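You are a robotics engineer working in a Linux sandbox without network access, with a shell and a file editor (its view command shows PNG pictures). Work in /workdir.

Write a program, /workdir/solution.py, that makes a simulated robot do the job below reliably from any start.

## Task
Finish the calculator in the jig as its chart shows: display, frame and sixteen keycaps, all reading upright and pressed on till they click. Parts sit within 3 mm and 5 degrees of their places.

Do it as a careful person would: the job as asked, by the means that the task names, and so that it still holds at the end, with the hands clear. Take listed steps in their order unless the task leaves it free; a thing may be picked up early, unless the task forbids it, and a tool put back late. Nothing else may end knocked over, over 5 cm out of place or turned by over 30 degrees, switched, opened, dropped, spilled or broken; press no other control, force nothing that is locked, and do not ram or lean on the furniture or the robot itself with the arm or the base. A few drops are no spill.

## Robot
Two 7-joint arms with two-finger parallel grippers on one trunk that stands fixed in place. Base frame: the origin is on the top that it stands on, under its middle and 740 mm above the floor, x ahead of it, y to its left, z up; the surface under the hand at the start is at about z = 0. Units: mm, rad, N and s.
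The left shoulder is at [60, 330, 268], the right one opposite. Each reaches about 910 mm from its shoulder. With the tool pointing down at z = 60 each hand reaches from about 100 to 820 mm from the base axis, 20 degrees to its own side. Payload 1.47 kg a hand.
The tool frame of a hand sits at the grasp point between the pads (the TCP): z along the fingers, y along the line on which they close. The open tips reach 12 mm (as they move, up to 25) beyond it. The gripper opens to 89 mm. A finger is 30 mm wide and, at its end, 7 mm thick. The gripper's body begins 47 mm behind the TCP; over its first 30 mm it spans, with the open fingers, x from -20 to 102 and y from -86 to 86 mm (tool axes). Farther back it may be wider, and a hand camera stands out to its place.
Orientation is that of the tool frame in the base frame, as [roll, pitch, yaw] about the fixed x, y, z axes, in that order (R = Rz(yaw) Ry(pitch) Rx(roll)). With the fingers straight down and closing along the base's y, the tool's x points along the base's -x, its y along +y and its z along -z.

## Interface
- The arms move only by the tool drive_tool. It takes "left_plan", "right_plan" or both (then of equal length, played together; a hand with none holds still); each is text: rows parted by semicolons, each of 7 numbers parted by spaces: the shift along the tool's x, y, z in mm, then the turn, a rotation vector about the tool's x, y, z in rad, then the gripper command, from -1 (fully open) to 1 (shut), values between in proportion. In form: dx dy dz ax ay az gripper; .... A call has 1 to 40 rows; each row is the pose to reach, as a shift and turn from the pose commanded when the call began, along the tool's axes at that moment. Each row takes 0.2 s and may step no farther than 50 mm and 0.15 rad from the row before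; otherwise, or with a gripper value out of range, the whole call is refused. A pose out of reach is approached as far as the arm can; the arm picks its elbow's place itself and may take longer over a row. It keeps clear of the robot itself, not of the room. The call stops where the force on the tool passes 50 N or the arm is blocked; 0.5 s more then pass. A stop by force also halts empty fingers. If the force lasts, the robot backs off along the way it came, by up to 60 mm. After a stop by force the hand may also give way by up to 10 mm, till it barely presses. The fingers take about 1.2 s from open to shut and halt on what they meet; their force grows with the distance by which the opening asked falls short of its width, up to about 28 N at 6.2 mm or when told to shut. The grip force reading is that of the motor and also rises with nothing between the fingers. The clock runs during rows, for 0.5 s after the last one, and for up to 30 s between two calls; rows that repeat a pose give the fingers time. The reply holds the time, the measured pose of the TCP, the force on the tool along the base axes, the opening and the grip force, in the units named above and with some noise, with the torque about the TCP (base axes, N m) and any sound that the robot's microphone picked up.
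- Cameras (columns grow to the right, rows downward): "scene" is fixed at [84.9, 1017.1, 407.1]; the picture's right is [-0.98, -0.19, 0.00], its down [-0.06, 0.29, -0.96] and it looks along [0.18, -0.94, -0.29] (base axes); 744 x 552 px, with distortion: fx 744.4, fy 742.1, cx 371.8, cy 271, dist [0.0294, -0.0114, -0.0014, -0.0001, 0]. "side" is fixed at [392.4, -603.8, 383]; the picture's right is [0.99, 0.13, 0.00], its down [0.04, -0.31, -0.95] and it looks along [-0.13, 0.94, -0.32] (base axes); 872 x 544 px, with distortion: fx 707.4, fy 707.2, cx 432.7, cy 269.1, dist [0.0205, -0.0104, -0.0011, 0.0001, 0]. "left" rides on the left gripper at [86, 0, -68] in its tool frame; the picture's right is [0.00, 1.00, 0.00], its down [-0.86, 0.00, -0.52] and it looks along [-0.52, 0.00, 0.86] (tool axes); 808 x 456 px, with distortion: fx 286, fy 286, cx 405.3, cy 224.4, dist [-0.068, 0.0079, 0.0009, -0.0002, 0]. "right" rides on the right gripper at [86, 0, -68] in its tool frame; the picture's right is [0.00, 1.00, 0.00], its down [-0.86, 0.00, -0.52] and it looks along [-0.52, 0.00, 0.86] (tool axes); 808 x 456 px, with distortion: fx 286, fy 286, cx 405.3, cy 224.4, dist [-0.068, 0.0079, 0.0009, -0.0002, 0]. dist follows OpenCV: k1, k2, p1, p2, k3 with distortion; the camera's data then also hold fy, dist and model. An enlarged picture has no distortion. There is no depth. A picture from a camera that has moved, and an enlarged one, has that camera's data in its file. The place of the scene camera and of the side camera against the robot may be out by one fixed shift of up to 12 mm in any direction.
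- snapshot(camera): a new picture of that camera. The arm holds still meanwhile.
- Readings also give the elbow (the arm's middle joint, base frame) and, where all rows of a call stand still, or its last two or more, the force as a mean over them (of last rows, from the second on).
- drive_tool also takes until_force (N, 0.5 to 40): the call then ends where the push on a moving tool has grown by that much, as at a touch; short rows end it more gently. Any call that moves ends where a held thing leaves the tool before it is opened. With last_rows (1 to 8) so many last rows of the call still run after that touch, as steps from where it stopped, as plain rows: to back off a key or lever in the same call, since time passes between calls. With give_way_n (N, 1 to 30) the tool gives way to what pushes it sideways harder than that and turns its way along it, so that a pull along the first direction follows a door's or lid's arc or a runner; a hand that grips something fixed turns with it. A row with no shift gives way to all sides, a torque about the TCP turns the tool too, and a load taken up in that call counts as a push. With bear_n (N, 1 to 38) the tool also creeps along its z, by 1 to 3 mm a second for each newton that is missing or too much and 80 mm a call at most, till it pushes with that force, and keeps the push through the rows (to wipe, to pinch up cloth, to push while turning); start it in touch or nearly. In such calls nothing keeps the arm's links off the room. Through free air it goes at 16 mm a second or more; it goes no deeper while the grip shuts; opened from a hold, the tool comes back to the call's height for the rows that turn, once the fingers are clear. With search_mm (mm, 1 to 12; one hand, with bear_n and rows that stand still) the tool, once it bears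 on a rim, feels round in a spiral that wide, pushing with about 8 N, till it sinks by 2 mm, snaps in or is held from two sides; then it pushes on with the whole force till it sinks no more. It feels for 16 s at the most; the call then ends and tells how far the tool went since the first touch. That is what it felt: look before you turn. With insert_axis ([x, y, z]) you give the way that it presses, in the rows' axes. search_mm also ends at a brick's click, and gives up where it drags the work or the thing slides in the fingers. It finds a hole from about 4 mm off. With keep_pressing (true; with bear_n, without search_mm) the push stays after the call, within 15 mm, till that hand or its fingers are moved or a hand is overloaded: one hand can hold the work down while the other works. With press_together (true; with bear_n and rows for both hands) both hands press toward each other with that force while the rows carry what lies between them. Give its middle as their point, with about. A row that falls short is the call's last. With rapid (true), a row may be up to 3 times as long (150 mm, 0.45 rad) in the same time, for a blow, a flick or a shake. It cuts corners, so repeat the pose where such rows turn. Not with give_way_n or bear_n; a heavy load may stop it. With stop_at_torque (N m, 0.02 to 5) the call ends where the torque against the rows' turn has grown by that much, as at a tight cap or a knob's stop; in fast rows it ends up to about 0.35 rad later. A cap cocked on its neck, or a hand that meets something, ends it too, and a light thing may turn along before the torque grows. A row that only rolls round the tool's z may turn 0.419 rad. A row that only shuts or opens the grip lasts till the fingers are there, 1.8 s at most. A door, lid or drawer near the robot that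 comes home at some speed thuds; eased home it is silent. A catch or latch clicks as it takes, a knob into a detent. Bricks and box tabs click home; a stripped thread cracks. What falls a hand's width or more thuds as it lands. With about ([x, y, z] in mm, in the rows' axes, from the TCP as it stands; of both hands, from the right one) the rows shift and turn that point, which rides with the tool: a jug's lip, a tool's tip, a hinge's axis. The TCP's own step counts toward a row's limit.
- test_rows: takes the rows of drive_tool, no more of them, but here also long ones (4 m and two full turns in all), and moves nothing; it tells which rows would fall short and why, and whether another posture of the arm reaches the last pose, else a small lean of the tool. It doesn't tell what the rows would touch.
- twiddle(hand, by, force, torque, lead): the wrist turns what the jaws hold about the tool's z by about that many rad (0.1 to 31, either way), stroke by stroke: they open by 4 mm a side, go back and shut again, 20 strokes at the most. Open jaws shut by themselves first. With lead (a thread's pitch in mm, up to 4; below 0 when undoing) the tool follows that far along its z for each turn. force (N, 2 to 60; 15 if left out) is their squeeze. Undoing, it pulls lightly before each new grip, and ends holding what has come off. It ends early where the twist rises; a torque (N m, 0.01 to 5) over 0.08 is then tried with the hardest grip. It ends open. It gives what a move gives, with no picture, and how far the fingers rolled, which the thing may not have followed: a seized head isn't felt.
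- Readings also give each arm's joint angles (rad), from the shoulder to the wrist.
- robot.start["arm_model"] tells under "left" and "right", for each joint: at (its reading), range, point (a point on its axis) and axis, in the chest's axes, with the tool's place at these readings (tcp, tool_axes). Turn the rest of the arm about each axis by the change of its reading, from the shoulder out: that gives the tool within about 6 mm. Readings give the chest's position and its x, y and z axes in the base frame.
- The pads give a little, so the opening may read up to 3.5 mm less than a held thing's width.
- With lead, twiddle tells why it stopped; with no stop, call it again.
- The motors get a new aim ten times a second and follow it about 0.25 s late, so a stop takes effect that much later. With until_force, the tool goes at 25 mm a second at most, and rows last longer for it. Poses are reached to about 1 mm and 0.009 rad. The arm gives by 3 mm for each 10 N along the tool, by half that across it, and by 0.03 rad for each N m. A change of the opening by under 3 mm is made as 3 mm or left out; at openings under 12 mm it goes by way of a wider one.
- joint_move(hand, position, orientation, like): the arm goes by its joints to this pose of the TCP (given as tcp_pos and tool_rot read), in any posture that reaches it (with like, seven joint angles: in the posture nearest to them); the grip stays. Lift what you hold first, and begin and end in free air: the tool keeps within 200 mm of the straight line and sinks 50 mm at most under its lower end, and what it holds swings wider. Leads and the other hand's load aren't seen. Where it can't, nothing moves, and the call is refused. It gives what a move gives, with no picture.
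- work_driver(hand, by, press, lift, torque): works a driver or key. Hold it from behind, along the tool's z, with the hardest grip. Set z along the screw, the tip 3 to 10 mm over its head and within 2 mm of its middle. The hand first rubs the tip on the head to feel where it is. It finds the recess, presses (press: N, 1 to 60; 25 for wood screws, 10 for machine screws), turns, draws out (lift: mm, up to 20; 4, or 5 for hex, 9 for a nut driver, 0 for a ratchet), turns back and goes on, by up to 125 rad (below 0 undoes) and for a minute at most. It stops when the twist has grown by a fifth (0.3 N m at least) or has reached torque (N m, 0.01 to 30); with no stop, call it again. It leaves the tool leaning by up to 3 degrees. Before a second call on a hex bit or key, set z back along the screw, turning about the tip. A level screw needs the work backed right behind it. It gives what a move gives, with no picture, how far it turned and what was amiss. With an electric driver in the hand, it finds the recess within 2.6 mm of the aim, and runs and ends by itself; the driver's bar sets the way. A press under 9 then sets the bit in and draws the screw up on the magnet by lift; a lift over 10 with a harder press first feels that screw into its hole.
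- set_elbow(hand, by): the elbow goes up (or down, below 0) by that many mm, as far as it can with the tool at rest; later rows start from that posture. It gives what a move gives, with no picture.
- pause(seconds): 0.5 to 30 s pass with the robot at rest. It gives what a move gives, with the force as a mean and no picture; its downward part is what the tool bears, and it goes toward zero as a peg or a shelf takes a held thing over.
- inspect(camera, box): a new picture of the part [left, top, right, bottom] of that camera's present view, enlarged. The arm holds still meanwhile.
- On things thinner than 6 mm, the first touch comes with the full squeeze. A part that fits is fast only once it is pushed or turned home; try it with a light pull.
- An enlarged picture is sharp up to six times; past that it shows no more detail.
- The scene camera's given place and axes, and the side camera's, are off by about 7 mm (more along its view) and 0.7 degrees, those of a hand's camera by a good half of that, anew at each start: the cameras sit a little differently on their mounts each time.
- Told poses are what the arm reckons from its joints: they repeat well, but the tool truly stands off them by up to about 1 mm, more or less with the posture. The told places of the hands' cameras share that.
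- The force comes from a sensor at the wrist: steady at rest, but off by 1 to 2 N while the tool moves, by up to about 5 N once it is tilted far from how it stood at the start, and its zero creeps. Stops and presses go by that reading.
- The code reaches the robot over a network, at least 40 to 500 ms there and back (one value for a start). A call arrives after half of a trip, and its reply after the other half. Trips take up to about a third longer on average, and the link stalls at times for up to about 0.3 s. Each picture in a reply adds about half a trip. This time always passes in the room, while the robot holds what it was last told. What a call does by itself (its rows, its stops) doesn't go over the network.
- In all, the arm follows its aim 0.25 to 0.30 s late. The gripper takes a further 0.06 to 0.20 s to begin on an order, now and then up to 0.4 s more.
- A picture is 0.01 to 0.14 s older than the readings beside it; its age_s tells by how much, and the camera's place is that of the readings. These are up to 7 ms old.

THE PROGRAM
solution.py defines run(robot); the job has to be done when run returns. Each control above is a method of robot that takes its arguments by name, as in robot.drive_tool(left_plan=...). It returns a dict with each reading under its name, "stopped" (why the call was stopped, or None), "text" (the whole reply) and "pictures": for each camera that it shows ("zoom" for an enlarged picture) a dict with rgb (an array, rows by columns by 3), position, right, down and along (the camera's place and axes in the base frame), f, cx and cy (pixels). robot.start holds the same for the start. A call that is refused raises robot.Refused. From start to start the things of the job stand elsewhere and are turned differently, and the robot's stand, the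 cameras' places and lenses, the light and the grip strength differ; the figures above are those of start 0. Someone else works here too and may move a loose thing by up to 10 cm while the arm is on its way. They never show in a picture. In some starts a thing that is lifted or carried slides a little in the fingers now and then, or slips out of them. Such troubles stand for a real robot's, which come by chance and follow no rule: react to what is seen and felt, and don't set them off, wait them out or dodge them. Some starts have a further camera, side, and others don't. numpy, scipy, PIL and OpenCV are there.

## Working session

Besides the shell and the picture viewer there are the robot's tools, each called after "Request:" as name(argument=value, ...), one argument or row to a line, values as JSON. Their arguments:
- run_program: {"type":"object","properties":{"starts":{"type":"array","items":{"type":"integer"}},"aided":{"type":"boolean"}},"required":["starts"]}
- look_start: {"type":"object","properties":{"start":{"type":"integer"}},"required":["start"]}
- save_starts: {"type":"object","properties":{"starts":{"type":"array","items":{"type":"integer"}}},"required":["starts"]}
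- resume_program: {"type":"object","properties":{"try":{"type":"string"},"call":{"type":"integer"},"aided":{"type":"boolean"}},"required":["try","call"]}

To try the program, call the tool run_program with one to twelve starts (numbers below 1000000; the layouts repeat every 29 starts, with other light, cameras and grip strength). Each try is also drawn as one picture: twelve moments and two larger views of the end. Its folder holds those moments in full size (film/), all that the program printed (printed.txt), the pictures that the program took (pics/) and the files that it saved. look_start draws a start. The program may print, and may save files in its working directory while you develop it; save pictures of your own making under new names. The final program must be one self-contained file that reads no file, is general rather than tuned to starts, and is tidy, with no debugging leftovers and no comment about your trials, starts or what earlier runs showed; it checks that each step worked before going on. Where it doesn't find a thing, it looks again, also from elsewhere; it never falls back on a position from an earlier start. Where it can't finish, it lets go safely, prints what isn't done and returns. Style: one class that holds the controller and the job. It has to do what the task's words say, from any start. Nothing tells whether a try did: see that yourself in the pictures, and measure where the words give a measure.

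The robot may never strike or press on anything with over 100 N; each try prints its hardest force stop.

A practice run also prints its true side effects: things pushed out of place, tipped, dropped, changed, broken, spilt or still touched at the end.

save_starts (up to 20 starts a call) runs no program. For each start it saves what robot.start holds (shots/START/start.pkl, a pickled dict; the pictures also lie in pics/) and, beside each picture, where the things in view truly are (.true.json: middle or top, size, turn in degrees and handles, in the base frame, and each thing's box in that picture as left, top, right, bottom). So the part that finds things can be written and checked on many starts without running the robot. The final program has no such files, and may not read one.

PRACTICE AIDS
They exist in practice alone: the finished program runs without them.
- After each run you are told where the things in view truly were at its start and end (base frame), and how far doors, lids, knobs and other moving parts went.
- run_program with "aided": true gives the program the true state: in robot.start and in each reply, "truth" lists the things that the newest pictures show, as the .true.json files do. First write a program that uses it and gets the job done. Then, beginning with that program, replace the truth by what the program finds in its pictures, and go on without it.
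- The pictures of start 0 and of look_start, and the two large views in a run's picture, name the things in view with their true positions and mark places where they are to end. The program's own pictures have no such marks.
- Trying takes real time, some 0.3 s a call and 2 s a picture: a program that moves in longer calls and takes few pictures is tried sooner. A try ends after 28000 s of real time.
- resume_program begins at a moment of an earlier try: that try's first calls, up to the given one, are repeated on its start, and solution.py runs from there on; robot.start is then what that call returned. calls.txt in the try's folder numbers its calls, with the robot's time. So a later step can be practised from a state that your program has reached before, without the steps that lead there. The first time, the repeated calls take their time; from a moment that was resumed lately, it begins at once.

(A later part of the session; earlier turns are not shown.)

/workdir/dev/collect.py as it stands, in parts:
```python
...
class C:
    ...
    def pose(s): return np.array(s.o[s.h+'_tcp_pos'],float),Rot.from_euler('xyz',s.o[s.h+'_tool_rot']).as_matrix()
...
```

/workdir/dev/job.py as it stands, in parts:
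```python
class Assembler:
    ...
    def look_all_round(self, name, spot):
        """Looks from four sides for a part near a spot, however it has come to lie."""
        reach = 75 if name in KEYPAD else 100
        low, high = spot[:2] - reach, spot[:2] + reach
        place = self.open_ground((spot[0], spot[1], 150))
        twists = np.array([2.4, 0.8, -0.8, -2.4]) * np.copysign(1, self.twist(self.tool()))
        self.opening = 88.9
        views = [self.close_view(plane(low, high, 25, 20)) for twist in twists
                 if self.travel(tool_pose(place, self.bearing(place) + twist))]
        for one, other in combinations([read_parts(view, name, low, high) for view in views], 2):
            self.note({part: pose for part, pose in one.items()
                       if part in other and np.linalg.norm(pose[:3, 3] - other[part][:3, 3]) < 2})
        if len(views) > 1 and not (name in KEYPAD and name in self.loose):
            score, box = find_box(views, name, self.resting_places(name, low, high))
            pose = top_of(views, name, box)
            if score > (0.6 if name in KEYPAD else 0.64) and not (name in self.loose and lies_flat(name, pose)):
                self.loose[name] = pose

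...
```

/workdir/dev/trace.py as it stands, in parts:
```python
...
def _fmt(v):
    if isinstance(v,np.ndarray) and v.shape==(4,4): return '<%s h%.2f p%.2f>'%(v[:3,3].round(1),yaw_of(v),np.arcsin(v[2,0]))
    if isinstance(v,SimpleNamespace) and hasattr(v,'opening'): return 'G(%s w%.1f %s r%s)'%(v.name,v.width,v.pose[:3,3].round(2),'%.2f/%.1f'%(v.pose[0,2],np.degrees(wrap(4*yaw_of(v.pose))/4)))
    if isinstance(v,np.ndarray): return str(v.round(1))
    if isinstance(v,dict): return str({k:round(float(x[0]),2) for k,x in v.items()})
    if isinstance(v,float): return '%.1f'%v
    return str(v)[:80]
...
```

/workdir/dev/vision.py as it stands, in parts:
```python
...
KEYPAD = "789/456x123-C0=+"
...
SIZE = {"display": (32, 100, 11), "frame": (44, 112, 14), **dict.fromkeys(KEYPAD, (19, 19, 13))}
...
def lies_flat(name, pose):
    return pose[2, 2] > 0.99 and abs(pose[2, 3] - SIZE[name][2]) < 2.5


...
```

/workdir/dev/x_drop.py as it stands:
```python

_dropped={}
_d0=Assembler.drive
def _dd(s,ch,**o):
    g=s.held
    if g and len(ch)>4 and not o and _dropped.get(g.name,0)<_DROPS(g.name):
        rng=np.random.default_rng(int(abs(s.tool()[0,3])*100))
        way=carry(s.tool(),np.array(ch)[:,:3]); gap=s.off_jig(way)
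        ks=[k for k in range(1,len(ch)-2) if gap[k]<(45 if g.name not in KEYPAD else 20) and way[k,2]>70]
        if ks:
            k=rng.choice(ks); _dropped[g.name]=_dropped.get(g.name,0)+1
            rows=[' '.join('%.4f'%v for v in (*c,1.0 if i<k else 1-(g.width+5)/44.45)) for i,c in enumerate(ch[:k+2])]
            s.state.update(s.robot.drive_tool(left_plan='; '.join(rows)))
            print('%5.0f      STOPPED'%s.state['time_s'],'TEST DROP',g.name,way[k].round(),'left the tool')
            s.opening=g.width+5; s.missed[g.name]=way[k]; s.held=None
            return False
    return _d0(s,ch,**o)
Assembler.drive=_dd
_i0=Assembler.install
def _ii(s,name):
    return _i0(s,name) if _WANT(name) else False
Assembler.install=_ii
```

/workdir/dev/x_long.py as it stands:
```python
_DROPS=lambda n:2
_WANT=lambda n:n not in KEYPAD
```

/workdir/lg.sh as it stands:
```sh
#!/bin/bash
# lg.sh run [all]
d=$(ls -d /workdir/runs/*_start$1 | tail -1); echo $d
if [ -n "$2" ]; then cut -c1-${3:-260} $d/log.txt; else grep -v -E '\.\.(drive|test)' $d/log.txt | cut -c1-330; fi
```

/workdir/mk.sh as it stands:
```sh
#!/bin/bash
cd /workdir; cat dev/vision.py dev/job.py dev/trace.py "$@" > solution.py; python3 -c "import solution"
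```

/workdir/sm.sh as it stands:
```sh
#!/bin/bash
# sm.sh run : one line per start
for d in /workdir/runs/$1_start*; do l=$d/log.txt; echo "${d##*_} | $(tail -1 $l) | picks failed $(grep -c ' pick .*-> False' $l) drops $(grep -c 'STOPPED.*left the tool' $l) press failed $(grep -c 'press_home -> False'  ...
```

```bash
cd /workdir; ./sm.sh 030; for s in 116 119 120 123; do ./lg.sh $s | grep -v -E "look_at_held|take_aim|bear_down|comes_free|plan_release|plan_direct|move_elbow 300" | cut -c1-190; done
```

```text
start116 | Not fitted: 7 8 9 / 4 5 6 x 1 2 3 - C 0 = + | picks failed 4 drops 5 press failed 3 on_top 0 box 15 surveys 1 elbow 0 | 0.88 2
start117 | Not fitted: 7 8 9 / 4 5 6 x 1 2 3 - C 0 = + | picks failed 0 drops 4 press failed 2 on_top 0 box 6 surveys 1 elbow 0 | 0.69 2
start118 | Not fitted: 7 8 9 / 4 5 6 x 1 2 3 - C 0 = + | picks failed 0 drops 4 press failed 4 on_top 0 box 8 surveys 1 elbow 0 | 0.67 2
start119 | Not fitted: 7 8 9 / 4 5 6 x 1 2 3 - C 0 = + | picks failed 1 drops 4 press failed 2 on_top 0 box 7 surveys 1 elbow 0 | 0.64 2
start120 | Not fitted: 7 8 9 / 4 5 6 x 1 2 3 - C 0 = + | picks failed 0 drops 4 press failed 3 on_top 0 box 7 surveys 1 elbow 0 | 0.9 2
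start123 | Not fitted: 7 8 9 / 4 5 6 x 1 2 3 - C 0 = + | picks failed 0 drops 4 press failed 4 on_top 0 box 6 surveys 1 elbow 0 | 0.9 2
/workdir/runs/030_start116
   38   38 calibrate -> None (array([308.63, 169.53]), np.float64(-0.0004), array([-0.346,  2.269, -7.018, -0.009, -0.003,  0.005]))
   47   45 find_chart -> None (array([230.6,  11.2]), np.float64(-0.016))
   78  129 survey -1 -> None 
  100      grip True G(display w32.0 [ 0.22  0.14 17.53] r-0.01/0.1) 0.933 true [ 0.9 -0.4 22.4] err [-0.7  0.5  0.6] tilt 0
  103  143 pick G(display w32.0 [ 0.22  0.14 17.53] r-0.01/0.1) True -> True 
  106      STOPPED TEST DROP display [427. 279.  80.] left the tool
  106  145 press_home -> False 
           box display 0.71 [426.8 272.1   6.9]
  124  209 all_round display [427. 279.  80.] -> (array([426.8, 272.1,   6.9]), 'tilt 16') true [427.0, 272.0, 6.0] tilt 0
  124  218 plan_rescue display -> None 
  124  226 plan_shove display -> (array([[  0.99995557,  -0.00053683,   0.00941146, 426.53961708],
       [ -0.00 
 [ 0.   7.5  0. ]
 [ 0.  11.2  0. ]
 [ 0.  15.   0. ]
 [ 0.  18.8  0. ]
 [ 0.  22.5  0. ]
 [ 0.  26.2  0. ]
 [ 0.  30.   0. ]] -> None (array([427.3, 292.1,  35.3]), 0)
  166  233 shove display -> True 
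           box display 0.83 [427.1 300.8   6.2]
  183  280 all_round display [427. 271.  12.] -> (array([427.1, 300.8,   6.2]), 'tilt 20') true [427.0, 302.0, 6.0] tilt 0
  183  293 plan_rescue display -> G(display w33.5 [-14.95   0.92  20.03] r0.01/0.0) 
  226  300 pick G(display w33.5 [-14.95   0.92  20.03] r0.01/0.0) False -> False 
           box display 0.84 [427.3 315.    7. ]
  243  371 all_round display [427. 299.  11.] -> (array([427.3, 315. ,   7. ]), 'tilt 16') true [427.0, 316.0, 6.0] tilt 0
  243  383 plan_rescue display -> G(display w32.0 [-0.   -0.   22.55] r-0.00/-0.0) 
  287  390 pick G(display w32.0 [-0.   -0.   22.55] r-0.00/-0.0) False -> False 
           box display 0.82 [427.7 326.6   6.2]
  306  467 all_round display [427. 313.  12.] -> (array([427.7, 326.6,   6.2]), 'tilt 15') true [427.0, 328.0, 6.0] tilt 0
  306  482 plan_rescue display -> G(display w33.2 [-15.03   0.71  17.02] r-0.01/-0.0) 
  349  488 pick G(display w33.2 [-15.03   0.71  17.02] r-0.01/-0.0) False -> True 
  355      STOPPED <[364.8 408.   31.1] h0.26 p-0.00> stopped in row 6 (left hand): the force on the tool changed by as much as was asked; the commanded pose now li
  358  495 set_aside -> None 
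           box display 0.81 [350.5 402.8   6.1]
  375  542 all_round display [365. 408.  31.] -> (array([350.5, 402.8,   6.1]), 'tilt 14') true [350.0, 404.0, 6.0] tilt 0
  375  553 plan_rescue display -> G(display w33.1 [-0.01  0.68 17.02] r-0.00/-0.0) 
  416  559 pick G(display w33.1 [-0.01  0.68 17.02] r-0.00/-0.0) False -> True 
  421      STOPPED <[350.8 405.   30.8] h0.25 p-0.00> stopped in row 6 (left hand): the force on the tool changed by as much as was asked; the commanded pose now li
  424  564 set_aside -> None 
           box display 0.8 [351.7 403.6   4.2]
  440  646 all_round display [351. 405.  31.] -> (array([351.7, 403.6,   4.2]), 'tilt 15') true [351.0, 405.0, 6.0] tilt 0
  440  657 plan_rescue display -> G(display w33.3 [ 0.2   0.67 20.01] r0.04/0.1) 
  483  664 pick G(display w33.3 [ 0.2   0.67 20.01] r0.04/0.1) False -> True 
  487      STOPPED <[349.7 404.3  35. ] h0.25 p0.03> stopped in row 5 (left hand): the force on the tool changed by as much as was asked; the commanded pose now li
  490  670 set_aside -> None 
           box display 0.79 [350.4 403.9   4. ]
  507  750 all_round display [350. 404.  35.] -> (array([350.4, 403.9,   4. ]), 'tilt 17') true [350.0, 405.0, 6.0] tilt 0
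  507  762 plan_rescue display -> G(display w33.5 [15.2   0.78 20.01] r0.04/0.1) 
  551  769 pick G(display w33.5 [15.2   0.78 20.01] r0.04/0.1) False -> True 
  556      STOPPED <[335.9 400.8  34.9] h0.26 p0.03> stopped in row 5 (left hand): the force on the tool changed by as much as was asked; the commanded pose now li
  559  776 set_aside -> None 
           box display 0.78 [351.  403.    6.2]
  576  833 all_round display [336. 401.  35.] -> (array([351. , 403. ,   6.2]), 'tilt 15') true [349.0, 404.0, 6.0] tilt 0
  576  844 plan_rescue display -> G(display w32.0 [-0.   -0.   22.55] r-0.00/-0.0) 
  620  850 pick G(display w32.0 [-0.   -0.   22.55] r-0.00/-0.0) False -> False 
           box display 0.81 [345.6 418.2   4.4]
  639  890 all_round display [351. 402.  12.] -> (array([345.6, 418.2,   4.4]), 'tilt 16') true [345.0, 420.0, 6.0] tilt 0
  639  899 plan_rescue display -> G(display w33.5 [ 0.27  0.72 20.01] r0.05/0.2) 
  680      STOPPED <[349.8 412.8  48.7] h0.21 p-0.05> stopped in row 3 (left hand): the held thing left the tool; the commanded pose is now the measured one
  684  907 pick G(display w33.5 [ 0.27  0.72 20.01] r0.05/0.2) False -> False 
  684  907 install display -> False 
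           box display 0.83 [344.8 431.7   4.8]
  702  942 all_round display [349. 414.  36.] -> (array([344.1, 431.8,   5.5]), 'tilt 0') true [344.0, 432.0, 6.0] tilt 0
  738      grip True G(display w32.0 [-1.26  0.24 17.36] r-0.00/0.1) 0.967 true [-0.6 -0.3 22. ] err [-0.6  0.5  0.9] tilt 0
  742  959 pick G(display w32.0 [-1.26  0.24 17.36] r-0.00/0.1) True -> True 
  745      STOPPED TEST DROP display [383. 273.  80.] left the tool
  745  961 press_home -> False 
           box display 0.77 [372.5 294.5   8.2]
  760  997 all_round display [383. 273.  80.] -> (array([372.5, 294.5,   8.2]), 'tilt 4') true [372.0, 295.0, 9.0] tilt 4
  760 1012 plan_rescue display -> G(display w32.1 [ 0.18 -0.05 17.05] r0.03/-0.0) 
  799 1017 pick G(display w32.1 [ 0.18 -0.05 17.05] r0.03/-0.0) False -> True 
  805      STOPPED <[350.9 404.2  30.1] h2.25 p0.03> stopped in row 6 (left hand): the force on the tool changed by as much as was asked; the commanded pose now li
  808 1023 set_aside -> None 
           box display 0.83 [350.4 404.8   5.1]
  822 1056 all_round display [351. 404.  30.] -> (array([350.5, 405.2,   5.5]), 'tilt 0') true [350.0, 406.0, 6.0] tilt 0
  857      grip True G(display w32.0 [-0.66  0.14 16.92] r-0.00/0.0) 0.954 true [-0.8 -0.3 22.3] err [0.2 0.4 0.1] tilt 0
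  860 1070 pick G(display w32.0 [-0.66  0.14 16.92] r-0.00/0.0) True -> True 
  870 1076 press_home -> True 
  870 1076 install display -> True 
  879      grip True G(frame w44.0 [-0.49  0.26 15.49] r0.00/0.1) 0.914 true [-0.3 -0.2 22.7] err [-0.2  0.5 -0.2] tilt 0
  882 1084 pick G(frame w44.0 [-0.49  0.26 15.49] r0.00/0.1) True -> True 
  886      STOPPED TEST DROP frame [416. 125.  80.] left the tool
  886 1085 press_home -> False 
           box frame 0.79 [411.   90.3  27.2]
  901 1124 all_round frame [416. 125.  80.] -> (array([411. ,  90.3,  27.2]), 'tilt 19') true [411.0, 91.0, 27.0] tilt 20
  901 1138 plan_rescue frame -> G(frame w45.5 [-1.88  0.5  19.14] r-0.34/-1.1) 
  940 1142 pick G(frame w45.5 [-1.88  0.5  19.14] r-0.34/-1.1) False -> True 
  942      STOPPED TEST DROP frame [418.  70.  92.] left the tool
  945 1145 set_aside -> None 
           box frame 0.76 [424.2  66.7  23.6]
  959 1181 all_round frame [418.  70.  92.] -> (array([424.2,  66.7,  23.6]), 'tilt 16') true [424.0, 67.0, 24.0] tilt 16
  959 1196 plan_rescue frame -> G(frame w44.0 [ 0.89  0.   19.03] r0.20/0.0) 
  999 1200 pick G(frame w44.0 [ 0.89  0.   19.03] r0.20/0.0) False -> True 
 1005      STOPPED <[427.6 -11.8  33.7] h-2.16 p0.20> stopped in row 5 (left hand): the force on the tool changed by as much as was asked; the commanded pose now li
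 1008 1205 set_aside -> None 
           box frame 0.76 [425.4 -15.9   7.2]
 1023 1238 all_round frame [428. -12.  34.] -> (array([425.2, -15.6,   7. ]), 'tilt 0') true [425.0, -16.0, 7.0] tilt 0
 1064      grip True G(frame w44.0 [ 0.95  0.17 15.68] r0.01/-0.0) 0.929 true [ 1.7 -0.1 22.8] err [-0.8  0.3 -0.1] tilt 0
 1068 1254 pick G(frame w44.0 [ 0.95  0.17 15.68] r0.01/-0.0) True -> True 
 1086 1264 press_home -> True 
 1086 1264 install frame -> True 
   check 0 all 0.88 2
Not fitted: 7 8 9 / 4 5 6 x 1 2 3 - C 0 = +
/workdir/runs/030_start119
   36   34 calibrate -> None (array([307.88, 470.24]), np.float64(-0.0003), array([ 1.751,  0.683, -3.753, -0.005,  0.002,  0.004]))
   41   39 find_chart -> None (array([227.4,  22. ]), np.float64(-0.009))
   72  117 survey -1 -> None 
   89  126 pick G(display w32.0 [ 5.    0.   17.05] r0.00/0.0) True -> False 
           box display 0.82 [501.2 603.    5. ]
  106  168 all_round display [446. 637.  11.] -> (array([501.1, 603.2,   5.5]), 'tilt 0') true [502.0, 603.0, 6.0] tilt 0
  148      grip True G(display w32.0 [-1.52  0.09 19.46] r-0.20/0.1) 0.929 true [-0.3 -0.1 24.3] err [-0.1  0.2  0.6] tilt 0
  151  191 pick G(display w32.0 [-1.52  0.09 19.46] r-0.20/0.1) True -> True 
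  154      STOPPED TEST DROP display [412. 496.  87.] left the tool
  154  192 press_home -> False 
           box display 0.77 [422.  514.4  29.5]
  169  260 all_round display [412. 496.  87.] -> (array([422. , 514.4,  29.5]), 'tilt 14') true [422.0, 514.0, 30.0] tilt 12
  197  290 plan_rescue display -> G(display w32.0 [ 0.    0.   20.05] r0.00/0.0) 
  222  298 pick G(display w32.0 [ 0.    0.   20.05] r0.00/0.0) False -> True 
  226      STOPPED TEST DROP display [363. 572.  80.] left the tool
  228  303 set_aside -> None 
           box display 0.81 [373.2 569.   17.9]
  243  374 all_round display [363. 572.  80.] -> (array([373.2, 569. ,  17.9]), 'tilt 16') true [374.0, 568.0, 18.0] tilt 15
  243  392 plan_rescue display -> G(display w32.0 [-0.89 -0.   20.14] r-0.20/0.0) 
  291  401 pick G(display w32.0 [-0.89 -0.   20.14] r-0.20/0.0) False -> True 
  299      STOPPED <[195.2 708.2  31.9] h2.61 p-0.20> stopped in row 5 (left hand): the force on the tool changed by as much as was asked; the commanded pose now li
  301  408 set_aside -> None 
           box display 0.83 [199.9 705.4   5.7]
  316  488 all_round display [195. 708.  32.] -> (array([199.4, 705.5,   5.5]), 'tilt 0') true [201.0, 705.0, 6.0] tilt 0
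  358      grip True G(display w32.0 [-0.19  0.04 17.02] r0.00/0.0) 0.952 true [ 0.6  0.1 21.8] err [-0.8 -0.1  0.7] tilt 0
  361  508 pick G(display w32.0 [-0.19  0.04 17.02] r0.00/0.0) True -> True 
  381  526 press_home -> True 
  381  526 install display -> True 
  390      grip True G(frame w44.0 [-0.02 -0.14 16.63] r-0.00/-0.0) 0.930 true [-0.   0.1 23.5] err [ 0.  -0.3  0.1] tilt 0
  393  538 pick G(frame w44.0 [-0.02 -0.14 16.63] r-0.00/-0.0) True -> True 
  396      STOPPED TEST DROP frame [429. 386.  80.] left the tool
  396  540 press_home -> False 
           box frame 0.81 [430.3 381.3  18. ]
  412  616 all_round frame [429. 386.  80.] -> (array([430.3, 381.3,  18. ]), 'tilt 34') true [431.0, 381.0, 18.0] tilt 33
  412  634 plan_rescue frame -> G(frame w44.0 [ 0.    0.   18.94] r0.00/0.0) 
  452  639 pick G(frame w44.0 [ 0.    0.   18.94] r0.00/0.0) False -> True 
  455      STOPPED TEST DROP frame [447. 361.  73.] left the tool
  458  644 set_aside -> None 
           box frame 0.81 [440.7 372.8  15.3]
  471  711 all_round frame [447. 361.  73.] -> (array([440.7, 372.8,  15.3]), 'tilt 22') true [441.0, 372.0, 15.0] tilt 23
  503  738 plan_rescue frame -> G(frame w44.0 [ 0.    0.   18.94] r0.00/0.0) 
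  529  747 pick G(frame w44.0 [ 0.    0.   18.94] r0.00/0.0) False -> True 
  538      STOPPED <[200.5 705.3  33.7] h-0.79 p0.00> stopped in row 6 (left hand): the force on the tool changed by as much as was asked; the commanded pose now li
  541  756 set_aside -> None 
           box frame 0.83 [199.7 705.8   7.5]
  555  808 all_round frame [200. 705.  34.] -> (array([200., 705.,   7.]), 'tilt 0') true [201.0, 705.0, 7.0] tilt 0
  591      grip True G(frame w44.0 [ 1.12 -0.1  15.81] r-0.00/0.3) 0.895 true [ 1.7  0.2 22.7] err [-0.6 -0.3  0.1] tilt 0
  594  827 pick G(frame w44.0 [ 1.12 -0.1  15.81] r-0.00/0.3) True -> True 
  606  837 press_home -> True 
  606  837 install frame -> True 
   check 0 all 0.64 2
Not fitted: 7 8 9 / 4 5 6 x 1 2 3 - C 0 = +
/workdir/runs/030_start120
   35   35 calibrate -> None (array([258.1 , 120.71]), np.float64(0.0008), array([ 3.335,  0.705, -2.584, -0.003,  0.001,  0.001]))
   43   42 find_chart -> None (array([226.6,  -8.8]), np.float64(-0.009))
   73  119 survey -1 -> None 
   88      grip True G(display w32.0 [ 0.64  0.22 16.85] r-0.00/0.0) 0.936 true [ 1.4 -0.1 21.7] err [-0.8  0.3  0.6] tilt 0
   92  133 pick G(display w32.0 [ 0.64  0.22 16.85] r-0.00/0.0) True -> True 
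   93      STOPPED TEST DROP display [413. 222.  80.] left the tool
   93  135 press_home -> False 
           box display 0.84 [430.9 222.4   4.7]
  108  219 all_round display [413. 222.  80.] -> (array([430.7, 222.2,   5.5]), 'tilt 0') true [431.0, 222.0, 6.0] tilt 0
  149      grip True G(display w32.0 [ 0.28  0.22 17.5 ] r0.01/-0.0) 0.930 true [ 0.6  0.1 22.4] err [-0.4  0.1  0.6] tilt 0
  152  240 pick G(display w32.0 [ 0.28  0.22 17.5 ] r0.01/-0.0) True -> True 
  155      STOPPED TEST DROP display [381. 207.  80.] left the tool
  155  241 press_home -> False 
           box display 0.84 [394.9 232.6  16.2]
  170  316 all_round display [381. 207.  80.] -> (array([394.9, 232.6,  16.2]), 'tilt 13') true [395.0, 232.0, 17.0] tilt 13
  170  343 plan_rescue display -> G(display w32.0 [ 0.    0.   20.05] r0.00/0.0) 
  209  348 pick G(display w32.0 [ 0.    0.   20.05] r0.00/0.0) False -> True 
  217      STOPPED <[320.7 -20.2  31.5] h1.07 p0.00> stopped in row 5 (left hand): the force on the tool changed by as much as was asked; the commanded pose now li
  219  356 set_aside -> None 
           box display 0.8 [323.7 -21.2   3.7]
  232  412 all_round display [321. -20.  32.] -> (array([323.7, -21.2,   3.7]), 'tilt 12') true [322.0, -20.0, 6.0] tilt 0
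  232  427 plan_rescue display -> G(display w32.9 [-0.01 -0.55 20.02] r-0.00/0.0) 
  271  431 pick G(display w32.9 [-0.01 -0.55 20.02] r-0.00/0.0) False -> True 
  278  438 set_aside -> None 
           box display 0.79 [322.2 -21.3   5. ]
  292  487 all_round display [320. -19.  30.] -> (array([319.7, -18.3,   5.5]), 'tilt 0') true [320.0, -19.0, 6.0] tilt 0
  333      grip True G(display w32.0 [ 0.1  0.2 16.9] r-0.00/0.3) 0.927 true [ 0.5 -0.1 22.1] err [-0.4  0.3  0.3] tilt 0
  336  508 pick G(display w32.0 [ 0.1  0.2 16.9] r-0.00/0.3) True -> True 
  351  521 press_home -> True 
  351  521 install display -> True 
  365      grip True G(frame w44.0 [ 0.1   0.27 15.81] r0.00/0.1) 0.924 true [ 1.   0.2 23. ] err [-0.9  0.1 -0.2] tilt 0
  368  534 pick G(frame w44.0 [ 0.1   0.27 15.81] r0.00/0.1) True -> True 
  373      STOPPED TEST DROP frame [368.  56.  80.] left the tool
  373  537 press_home -> False 
           box frame 0.79 [379.   11.4  10.4]
  387  624 all_round frame [368.  56.  80.] -> (array([379. ,  11.4,  10.4]), 'tilt 5') true [379.0, 11.0, 10.0] tilt 5
  387  649 plan_rescue frame -> G(frame w44.0 [30.    0.   15.94] r0.00/0.0) 
  426  654 pick G(frame w44.0 [30.    0.   15.94] r0.00/0.0) False -> True 
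  428      STOPPED TEST DROP frame [386.  -1.  81.] left the tool
  430  658 set_aside -> None 
           box frame 0.81 [365.4  14.   10.5]
  443  735 all_round frame [386.  -1.  81.] -> (array([365.4,  14. ,  10.5]), 'tilt 6') true [366.0, 14.0, 10.0] tilt 6
  443  757 plan_rescue frame -> G(frame w44.0 [26.57  0.   37.39] r0.48/0.0) 
  493  766 pick G(frame w44.0 [26.57  0.   37.39] r0.48/0.0) False -> True 
  500      STOPPED <[405.2 -55.4  34.7] h-2.92 p0.50> stopped in row 6 (left hand): the force on the tool changed by as much as was asked; the commanded pose now li
  503  775 set_aside -> None 
           box frame 0.81 [365.  -64.1   7.4]
  517  821 all_round frame [405. -55.  35.] -> (array([364.6, -64.4,   7. ]), 'tilt 0') true [365.0, -65.0, 7.0] tilt 0
  551      grip True G(frame w44.0 [-0.35  0.13 16.31] r0.00/0.1) 0.923 true [-0.3  0.4 23.3] err [-0.  -0.3  0. ] tilt 0
  554  838 pick G(frame w44.0 [-0.35  0.13 16.31] r0.00/0.1) True -> True 
  567  849 press_home -> True 
  567  849 install frame -> True 
   check 0 all 0.9 2
Not fitted: 7 8 9 / 4 5 6 x 1 2 3 - C 0 = +
/workdir/runs/030_start123
   36   37 calibrate -> None (array([258.39, 119.73]), np.float64(0.0002), array([ 4.115, -0.592, -6.029,  0.003,  0.006, -0.   ]))
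   44   44 find_chart -> None (array([223.9,   1. ]), np.float64(0.02))
   75  123 survey -1 -> None 
   91      grip True G(display w32.0 [ 0.02  0.02 17.02] r0.00/-0.1) 0.970 true [-0.1  0.1 22.1] err [ 0.1 -0.1  0.4] tilt 0
   95  135 pick G(display w32.0 [ 0.02  0.02 17.02] r0.00/-0.1) True -> True 
   97      STOPPED TEST DROP display [375. 245.  80.] left the tool
   97  137 press_home -> False 
           box display 0.84 [382.8 259.6   4.3]
  114  219 all_round display [375. 245.  80.] -> (array([378.8, 258.5,   5.5]), 'tilt 0') true [379.0, 259.0, 6.0] tilt 0
  153      grip True G(display w32.0 [ 0.03 -0.02 16.95] r0.00/-0.1) 0.970 true [-0.4  0.2 22.4] err [ 0.5 -0.2  0. ] tilt 0
  156  240 pick G(display w32.0 [ 0.03 -0.02 16.95] r0.00/-0.1) True -> True 
  158      STOPPED TEST DROP display [376. 241.  80.] left the tool
  158  241 press_home -> False 
           box display 0.78 [372.3 245.7   6.2]
  174  313 all_round display [376. 241.  80.] -> (array([369.4, 242.7,   5.5]), 'tilt 0') true [369.0, 243.0, 6.0] tilt 0
  212      grip True G(display w32.0 [ 0.16  0.02 17.17] r0.01/-0.2) 0.943 true [-0.4  0.1 22.1] err [ 0.5 -0.1  0.6] tilt 0
  216  337 pick G(display w32.0 [ 0.16  0.02 17.17] r0.01/-0.2) True -> True 
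  227  347 press_home -> True 
  227  347 install display -> True 
  241      grip True G(frame w44.0 [-0.45 -0.1  15.9 ] r0.00/-0.1) 0.878 true [-0.1  0.1 22.9] err [-0.4 -0.2 -0. ] tilt 0
  244  362 pick G(frame w44.0 [-0.45 -0.1  15.9 ] r0.00/-0.1) True -> True 
  249      STOPPED TEST DROP frame [370.  17.  80.] left the tool
  249  365 press_home -> False 
           box frame 0.86 [370.   16.9   7.2]
  264  440 all_round frame [370.  17.  80.] -> (array([370. ,  17.6,   7. ]), 'tilt 0') true [370.0, 17.0, 7.0] tilt 0
  264  454 plan_rescue frame -> None 
  264  462 plan_shove frame -> (array([[ -0.99990473,   0.01380362,   0.        , 370.00441474],
       [  0.01 
 [  2.9  -6.9   0. ]
 [  4.3 -10.4   0. ]
 [  5.7 -13.9   0. ]
 [  7.2 -17.3   0. ]
 [  8.6 -20.8   0. ]
 [ 10.  -24.3   0. ]
 [ 11.5 -27.7   0. ]] -> None (array([382.4,  -9.9,  30.7]), 1)
  302  466 shove frame -> True 
           box frame 0.83 [379.7  -5.4   7.2]
  315  514 all_round frame [370.  18.  14.] -> (array([379. ,  -5.6,   7. ]), 'tilt 0') true [379.0, -5.0, 7.0] tilt 0
  353      grip True G(frame w44.0 [ 0.13 -0.03 16.22] r-0.00/0.1) 0.911 true [ 0.1 -0.1 23.3] err [ 0.   0.1 -0.1] tilt 0
  356  536 pick G(frame w44.0 [ 0.13 -0.03 16.22] r-0.00/0.1) True -> True 
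  359      STOPPED TEST DROP frame [370.  48.  80.] left the tool
  359  537 press_home -> False 
           box frame 0.8 [361.4  28.5  15.3]
  376  624 all_round frame [370.  48.  80.] -> (array([361.4,  28.5,  15.3]), 'tilt 22') true [361.0, 29.0, 15.0] tilt 23
  376  646 plan_rescue frame -> G(frame w44.0 [ 0.    0.   18.94] r0.00/0.0) 
  425  655 pick G(frame w44.0 [ 0.    0.   18.94] r0.00/0.0) False -> True 
  431      STOPPED <[380.7 -95.2  34.3] h-2.93 p-0.00> stopped in row 6 (left hand): the force on the tool changed by as much as was asked; the commanded pose now li
  433  662 set_aside -> None 
           box frame 0.79 [380.6 -95.6   7.1]
  446  734 all_round frame [381. -95.  34.] -> (array([379.9, -95.7,   7. ]), 'tilt 0') true [381.0, -95.0, 7.0] tilt 0
  484      grip True G(frame w44.0 [ 0.59 -0.07 16.09] r-0.01/0.1) 0.890 true [ 1.5  0.1 22.9] err [-0.9 -0.1  0.2] tilt 0
  487  755 pick G(frame w44.0 [ 0.59 -0.07 16.09] r-0.01/0.1) True -> True 
  500  766 press_home -> True 
  500  766 install frame -> True 
   check 0 all 0.9 2
Not fitted: 7 8 9 / 4 5 6 x 1 2 3 - C 0 = +
```

```bash
cd /workdir; python3 - <<'E'
p='dev/job.py'; s=open(p).read()
old="""            if score > (0.6 if name in KEYPAD else 0.64) and not (name in self.loose and lies_flat(name, pose)):
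"""
new="""            flat = name in self.loose and pose[2, 2] > 0.9 and box[2, 3] < SIZE[name][2] / 2 + 2.2
            if score > (0.6 if name in KEYPAD else 0.64) and not flat:
"""
assert old in s
s=s.replace(old,new)
open(p,'w').write(s)
p='dev/trace.py'; s=open(p).read()
s=s.replace("    if isinstance(v,np.ndarray): return str(v.round(1))","    if isinstance(v,tuple): return ' '.join(map(_fmt,v))\n    if isinstance(v,np.ndarray) and v.ndim>1: return str(v[-1].round(1))\n    if isinstance(v,np.ndarray): return str(v.round(1))")
open(p,'w').write(s)
E
./mk.sh dev/x_long.py dev/x_drop.py; for s in 117 118; do ./lg.sh $s | grep -E "all_round|DROP|rescue|shove|pick.*False$|install" | cut -c1-170; done
```

```text
   93      STOPPED TEST DROP display [378. 562.  80.] left the tool
  108  244 all_round display [378. 562.  80.] -> (array([374. , 582.9,  16.2]), 'tilt 13') true [374.0, 583.0, 16.0] tilt 12
  108  266 plan_rescue display -> G(display w32.0 [-1.49 -0.   17.2 ] r-0.20/0.0) 
  149      STOPPED TEST DROP display [370. 590.  87.] left the tool
  164  352 all_round display [370. 590.  87.] -> (array([343.2, 603.2,  15.6]), 'tilt 91') true [343.0, 603.0, 16.0] tilt 90
  164  380 plan_rescue display -> G(display w11.0 [ 0.    5.5  33.39] r0.00/0.0) 
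  234  481 all_round display [395. 651.  46.] -> (array([388.7, 648.7,   5.5]), 'tilt 0') true [389.0, 649.0, 6.0] tilt 0
  283  512 install display -> True 
  299      STOPPED TEST DROP frame [362. 370.  80.] left the tool
  314  580 all_round frame [362. 370.  80.] -> (array([363. , 361.7,  10.3]), 'tilt 7') true [363.0, 362.0, 10.0] tilt 6
  314  614 plan_rescue frame -> G(frame w44.0 [28.87  0.   31.85] r0.34/0.0) 
  358      STOPPED TEST DROP frame [427. 593.  93.] left the tool
  373  689 all_round frame [427. 593.  93.] -> (array([415.5, 586.6,  13.7]), 'tilt 7') true [416.0, 587.0, 14.0] tilt 7
  373  725 plan_rescue frame -> G(frame w44.2 [-14.58  -0.06  18.94] r0.06/-0.0) 
  441  790 all_round frame [382. 665.  34.] -> (array([394.6, 660. ,   7. ]), 'tilt 0') true [395.0, 660.0, 7.0] tilt 0
  492  824 install frame -> True 
  101      STOPPED TEST DROP display [302. 588.  80.] left the tool
  116  231 all_round display [302. 588.  80.] -> (array([298.2, 581.1,   5.5]), 'tilt 0') true [299.0, 581.0, 6.0] tilt 0
  116  240 plan_rescue display -> None 
  116  247 plan_shove display -> (array([[ -0.98757007,  -0.15717935,   0.        , 298.21904311],
  154  252 shove display -> True 
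  167  317 all_round display [298. 581.  11.] -> (array([298.1, 611.4,   5.5]), 'tilt 0') true [299.0, 611.0, 6.0] tilt 0
  167  336 plan_rescue display -> G(display w32.0 [-15.     0.    17.05] r0.00/0.0) 
  237  401 all_round display [230. 705.  28.] -> (array([245.2, 704.6,   5.5]), 'tilt 0') true [246.0, 705.0, 6.0] tilt 0
  278      STOPPED TEST DROP display [328. 585.  80.] left the tool
  291  495 all_round display [328. 585.  80.] -> (array([319.8, 593.4,   5.5]), 'tilt 0') true [320.0, 594.0, 6.0] tilt 0
  346  526 install display -> True 
  362      STOPPED TEST DROP frame [425. 366.  80.] left the tool
  377  625 all_round frame [425. 366.  80.] -> (array([423.3, 343.1,  10.3]), 'tilt 3') true [424.0, 343.0, 10.0] tilt 3
  377  655 plan_rescue frame -> G(frame w44.3 [-0.16 -0.13 15.91] r-0.02/0.0) 
  437  745 all_round frame [441. 270.  30.] -> (array([439.6, 270.1,   7. ]), 'tilt 0') true [440.0, 270.0, 7.0] tilt 0
  478      STOPPED TEST DROP frame [415. 425.  80.] left the tool
  492  835 all_round frame [415. 425.  80.] -> (array([412.6, 398. ,  28.4]), 'tilt 22') true [413.0, 398.0, 29.0] tilt 22
  492  852 plan_rescue frame -> G(frame w44.0 [-2.57 -0.   16.4 ] r-0.34/0.0) 
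  556  901 all_round frame [443. 278.  31.] -> (array([439.1, 268.7,   7. ]), 'tilt 0') true [440.0, 269.0, 7.0] tilt 0
  615  932 install frame -> True 
```

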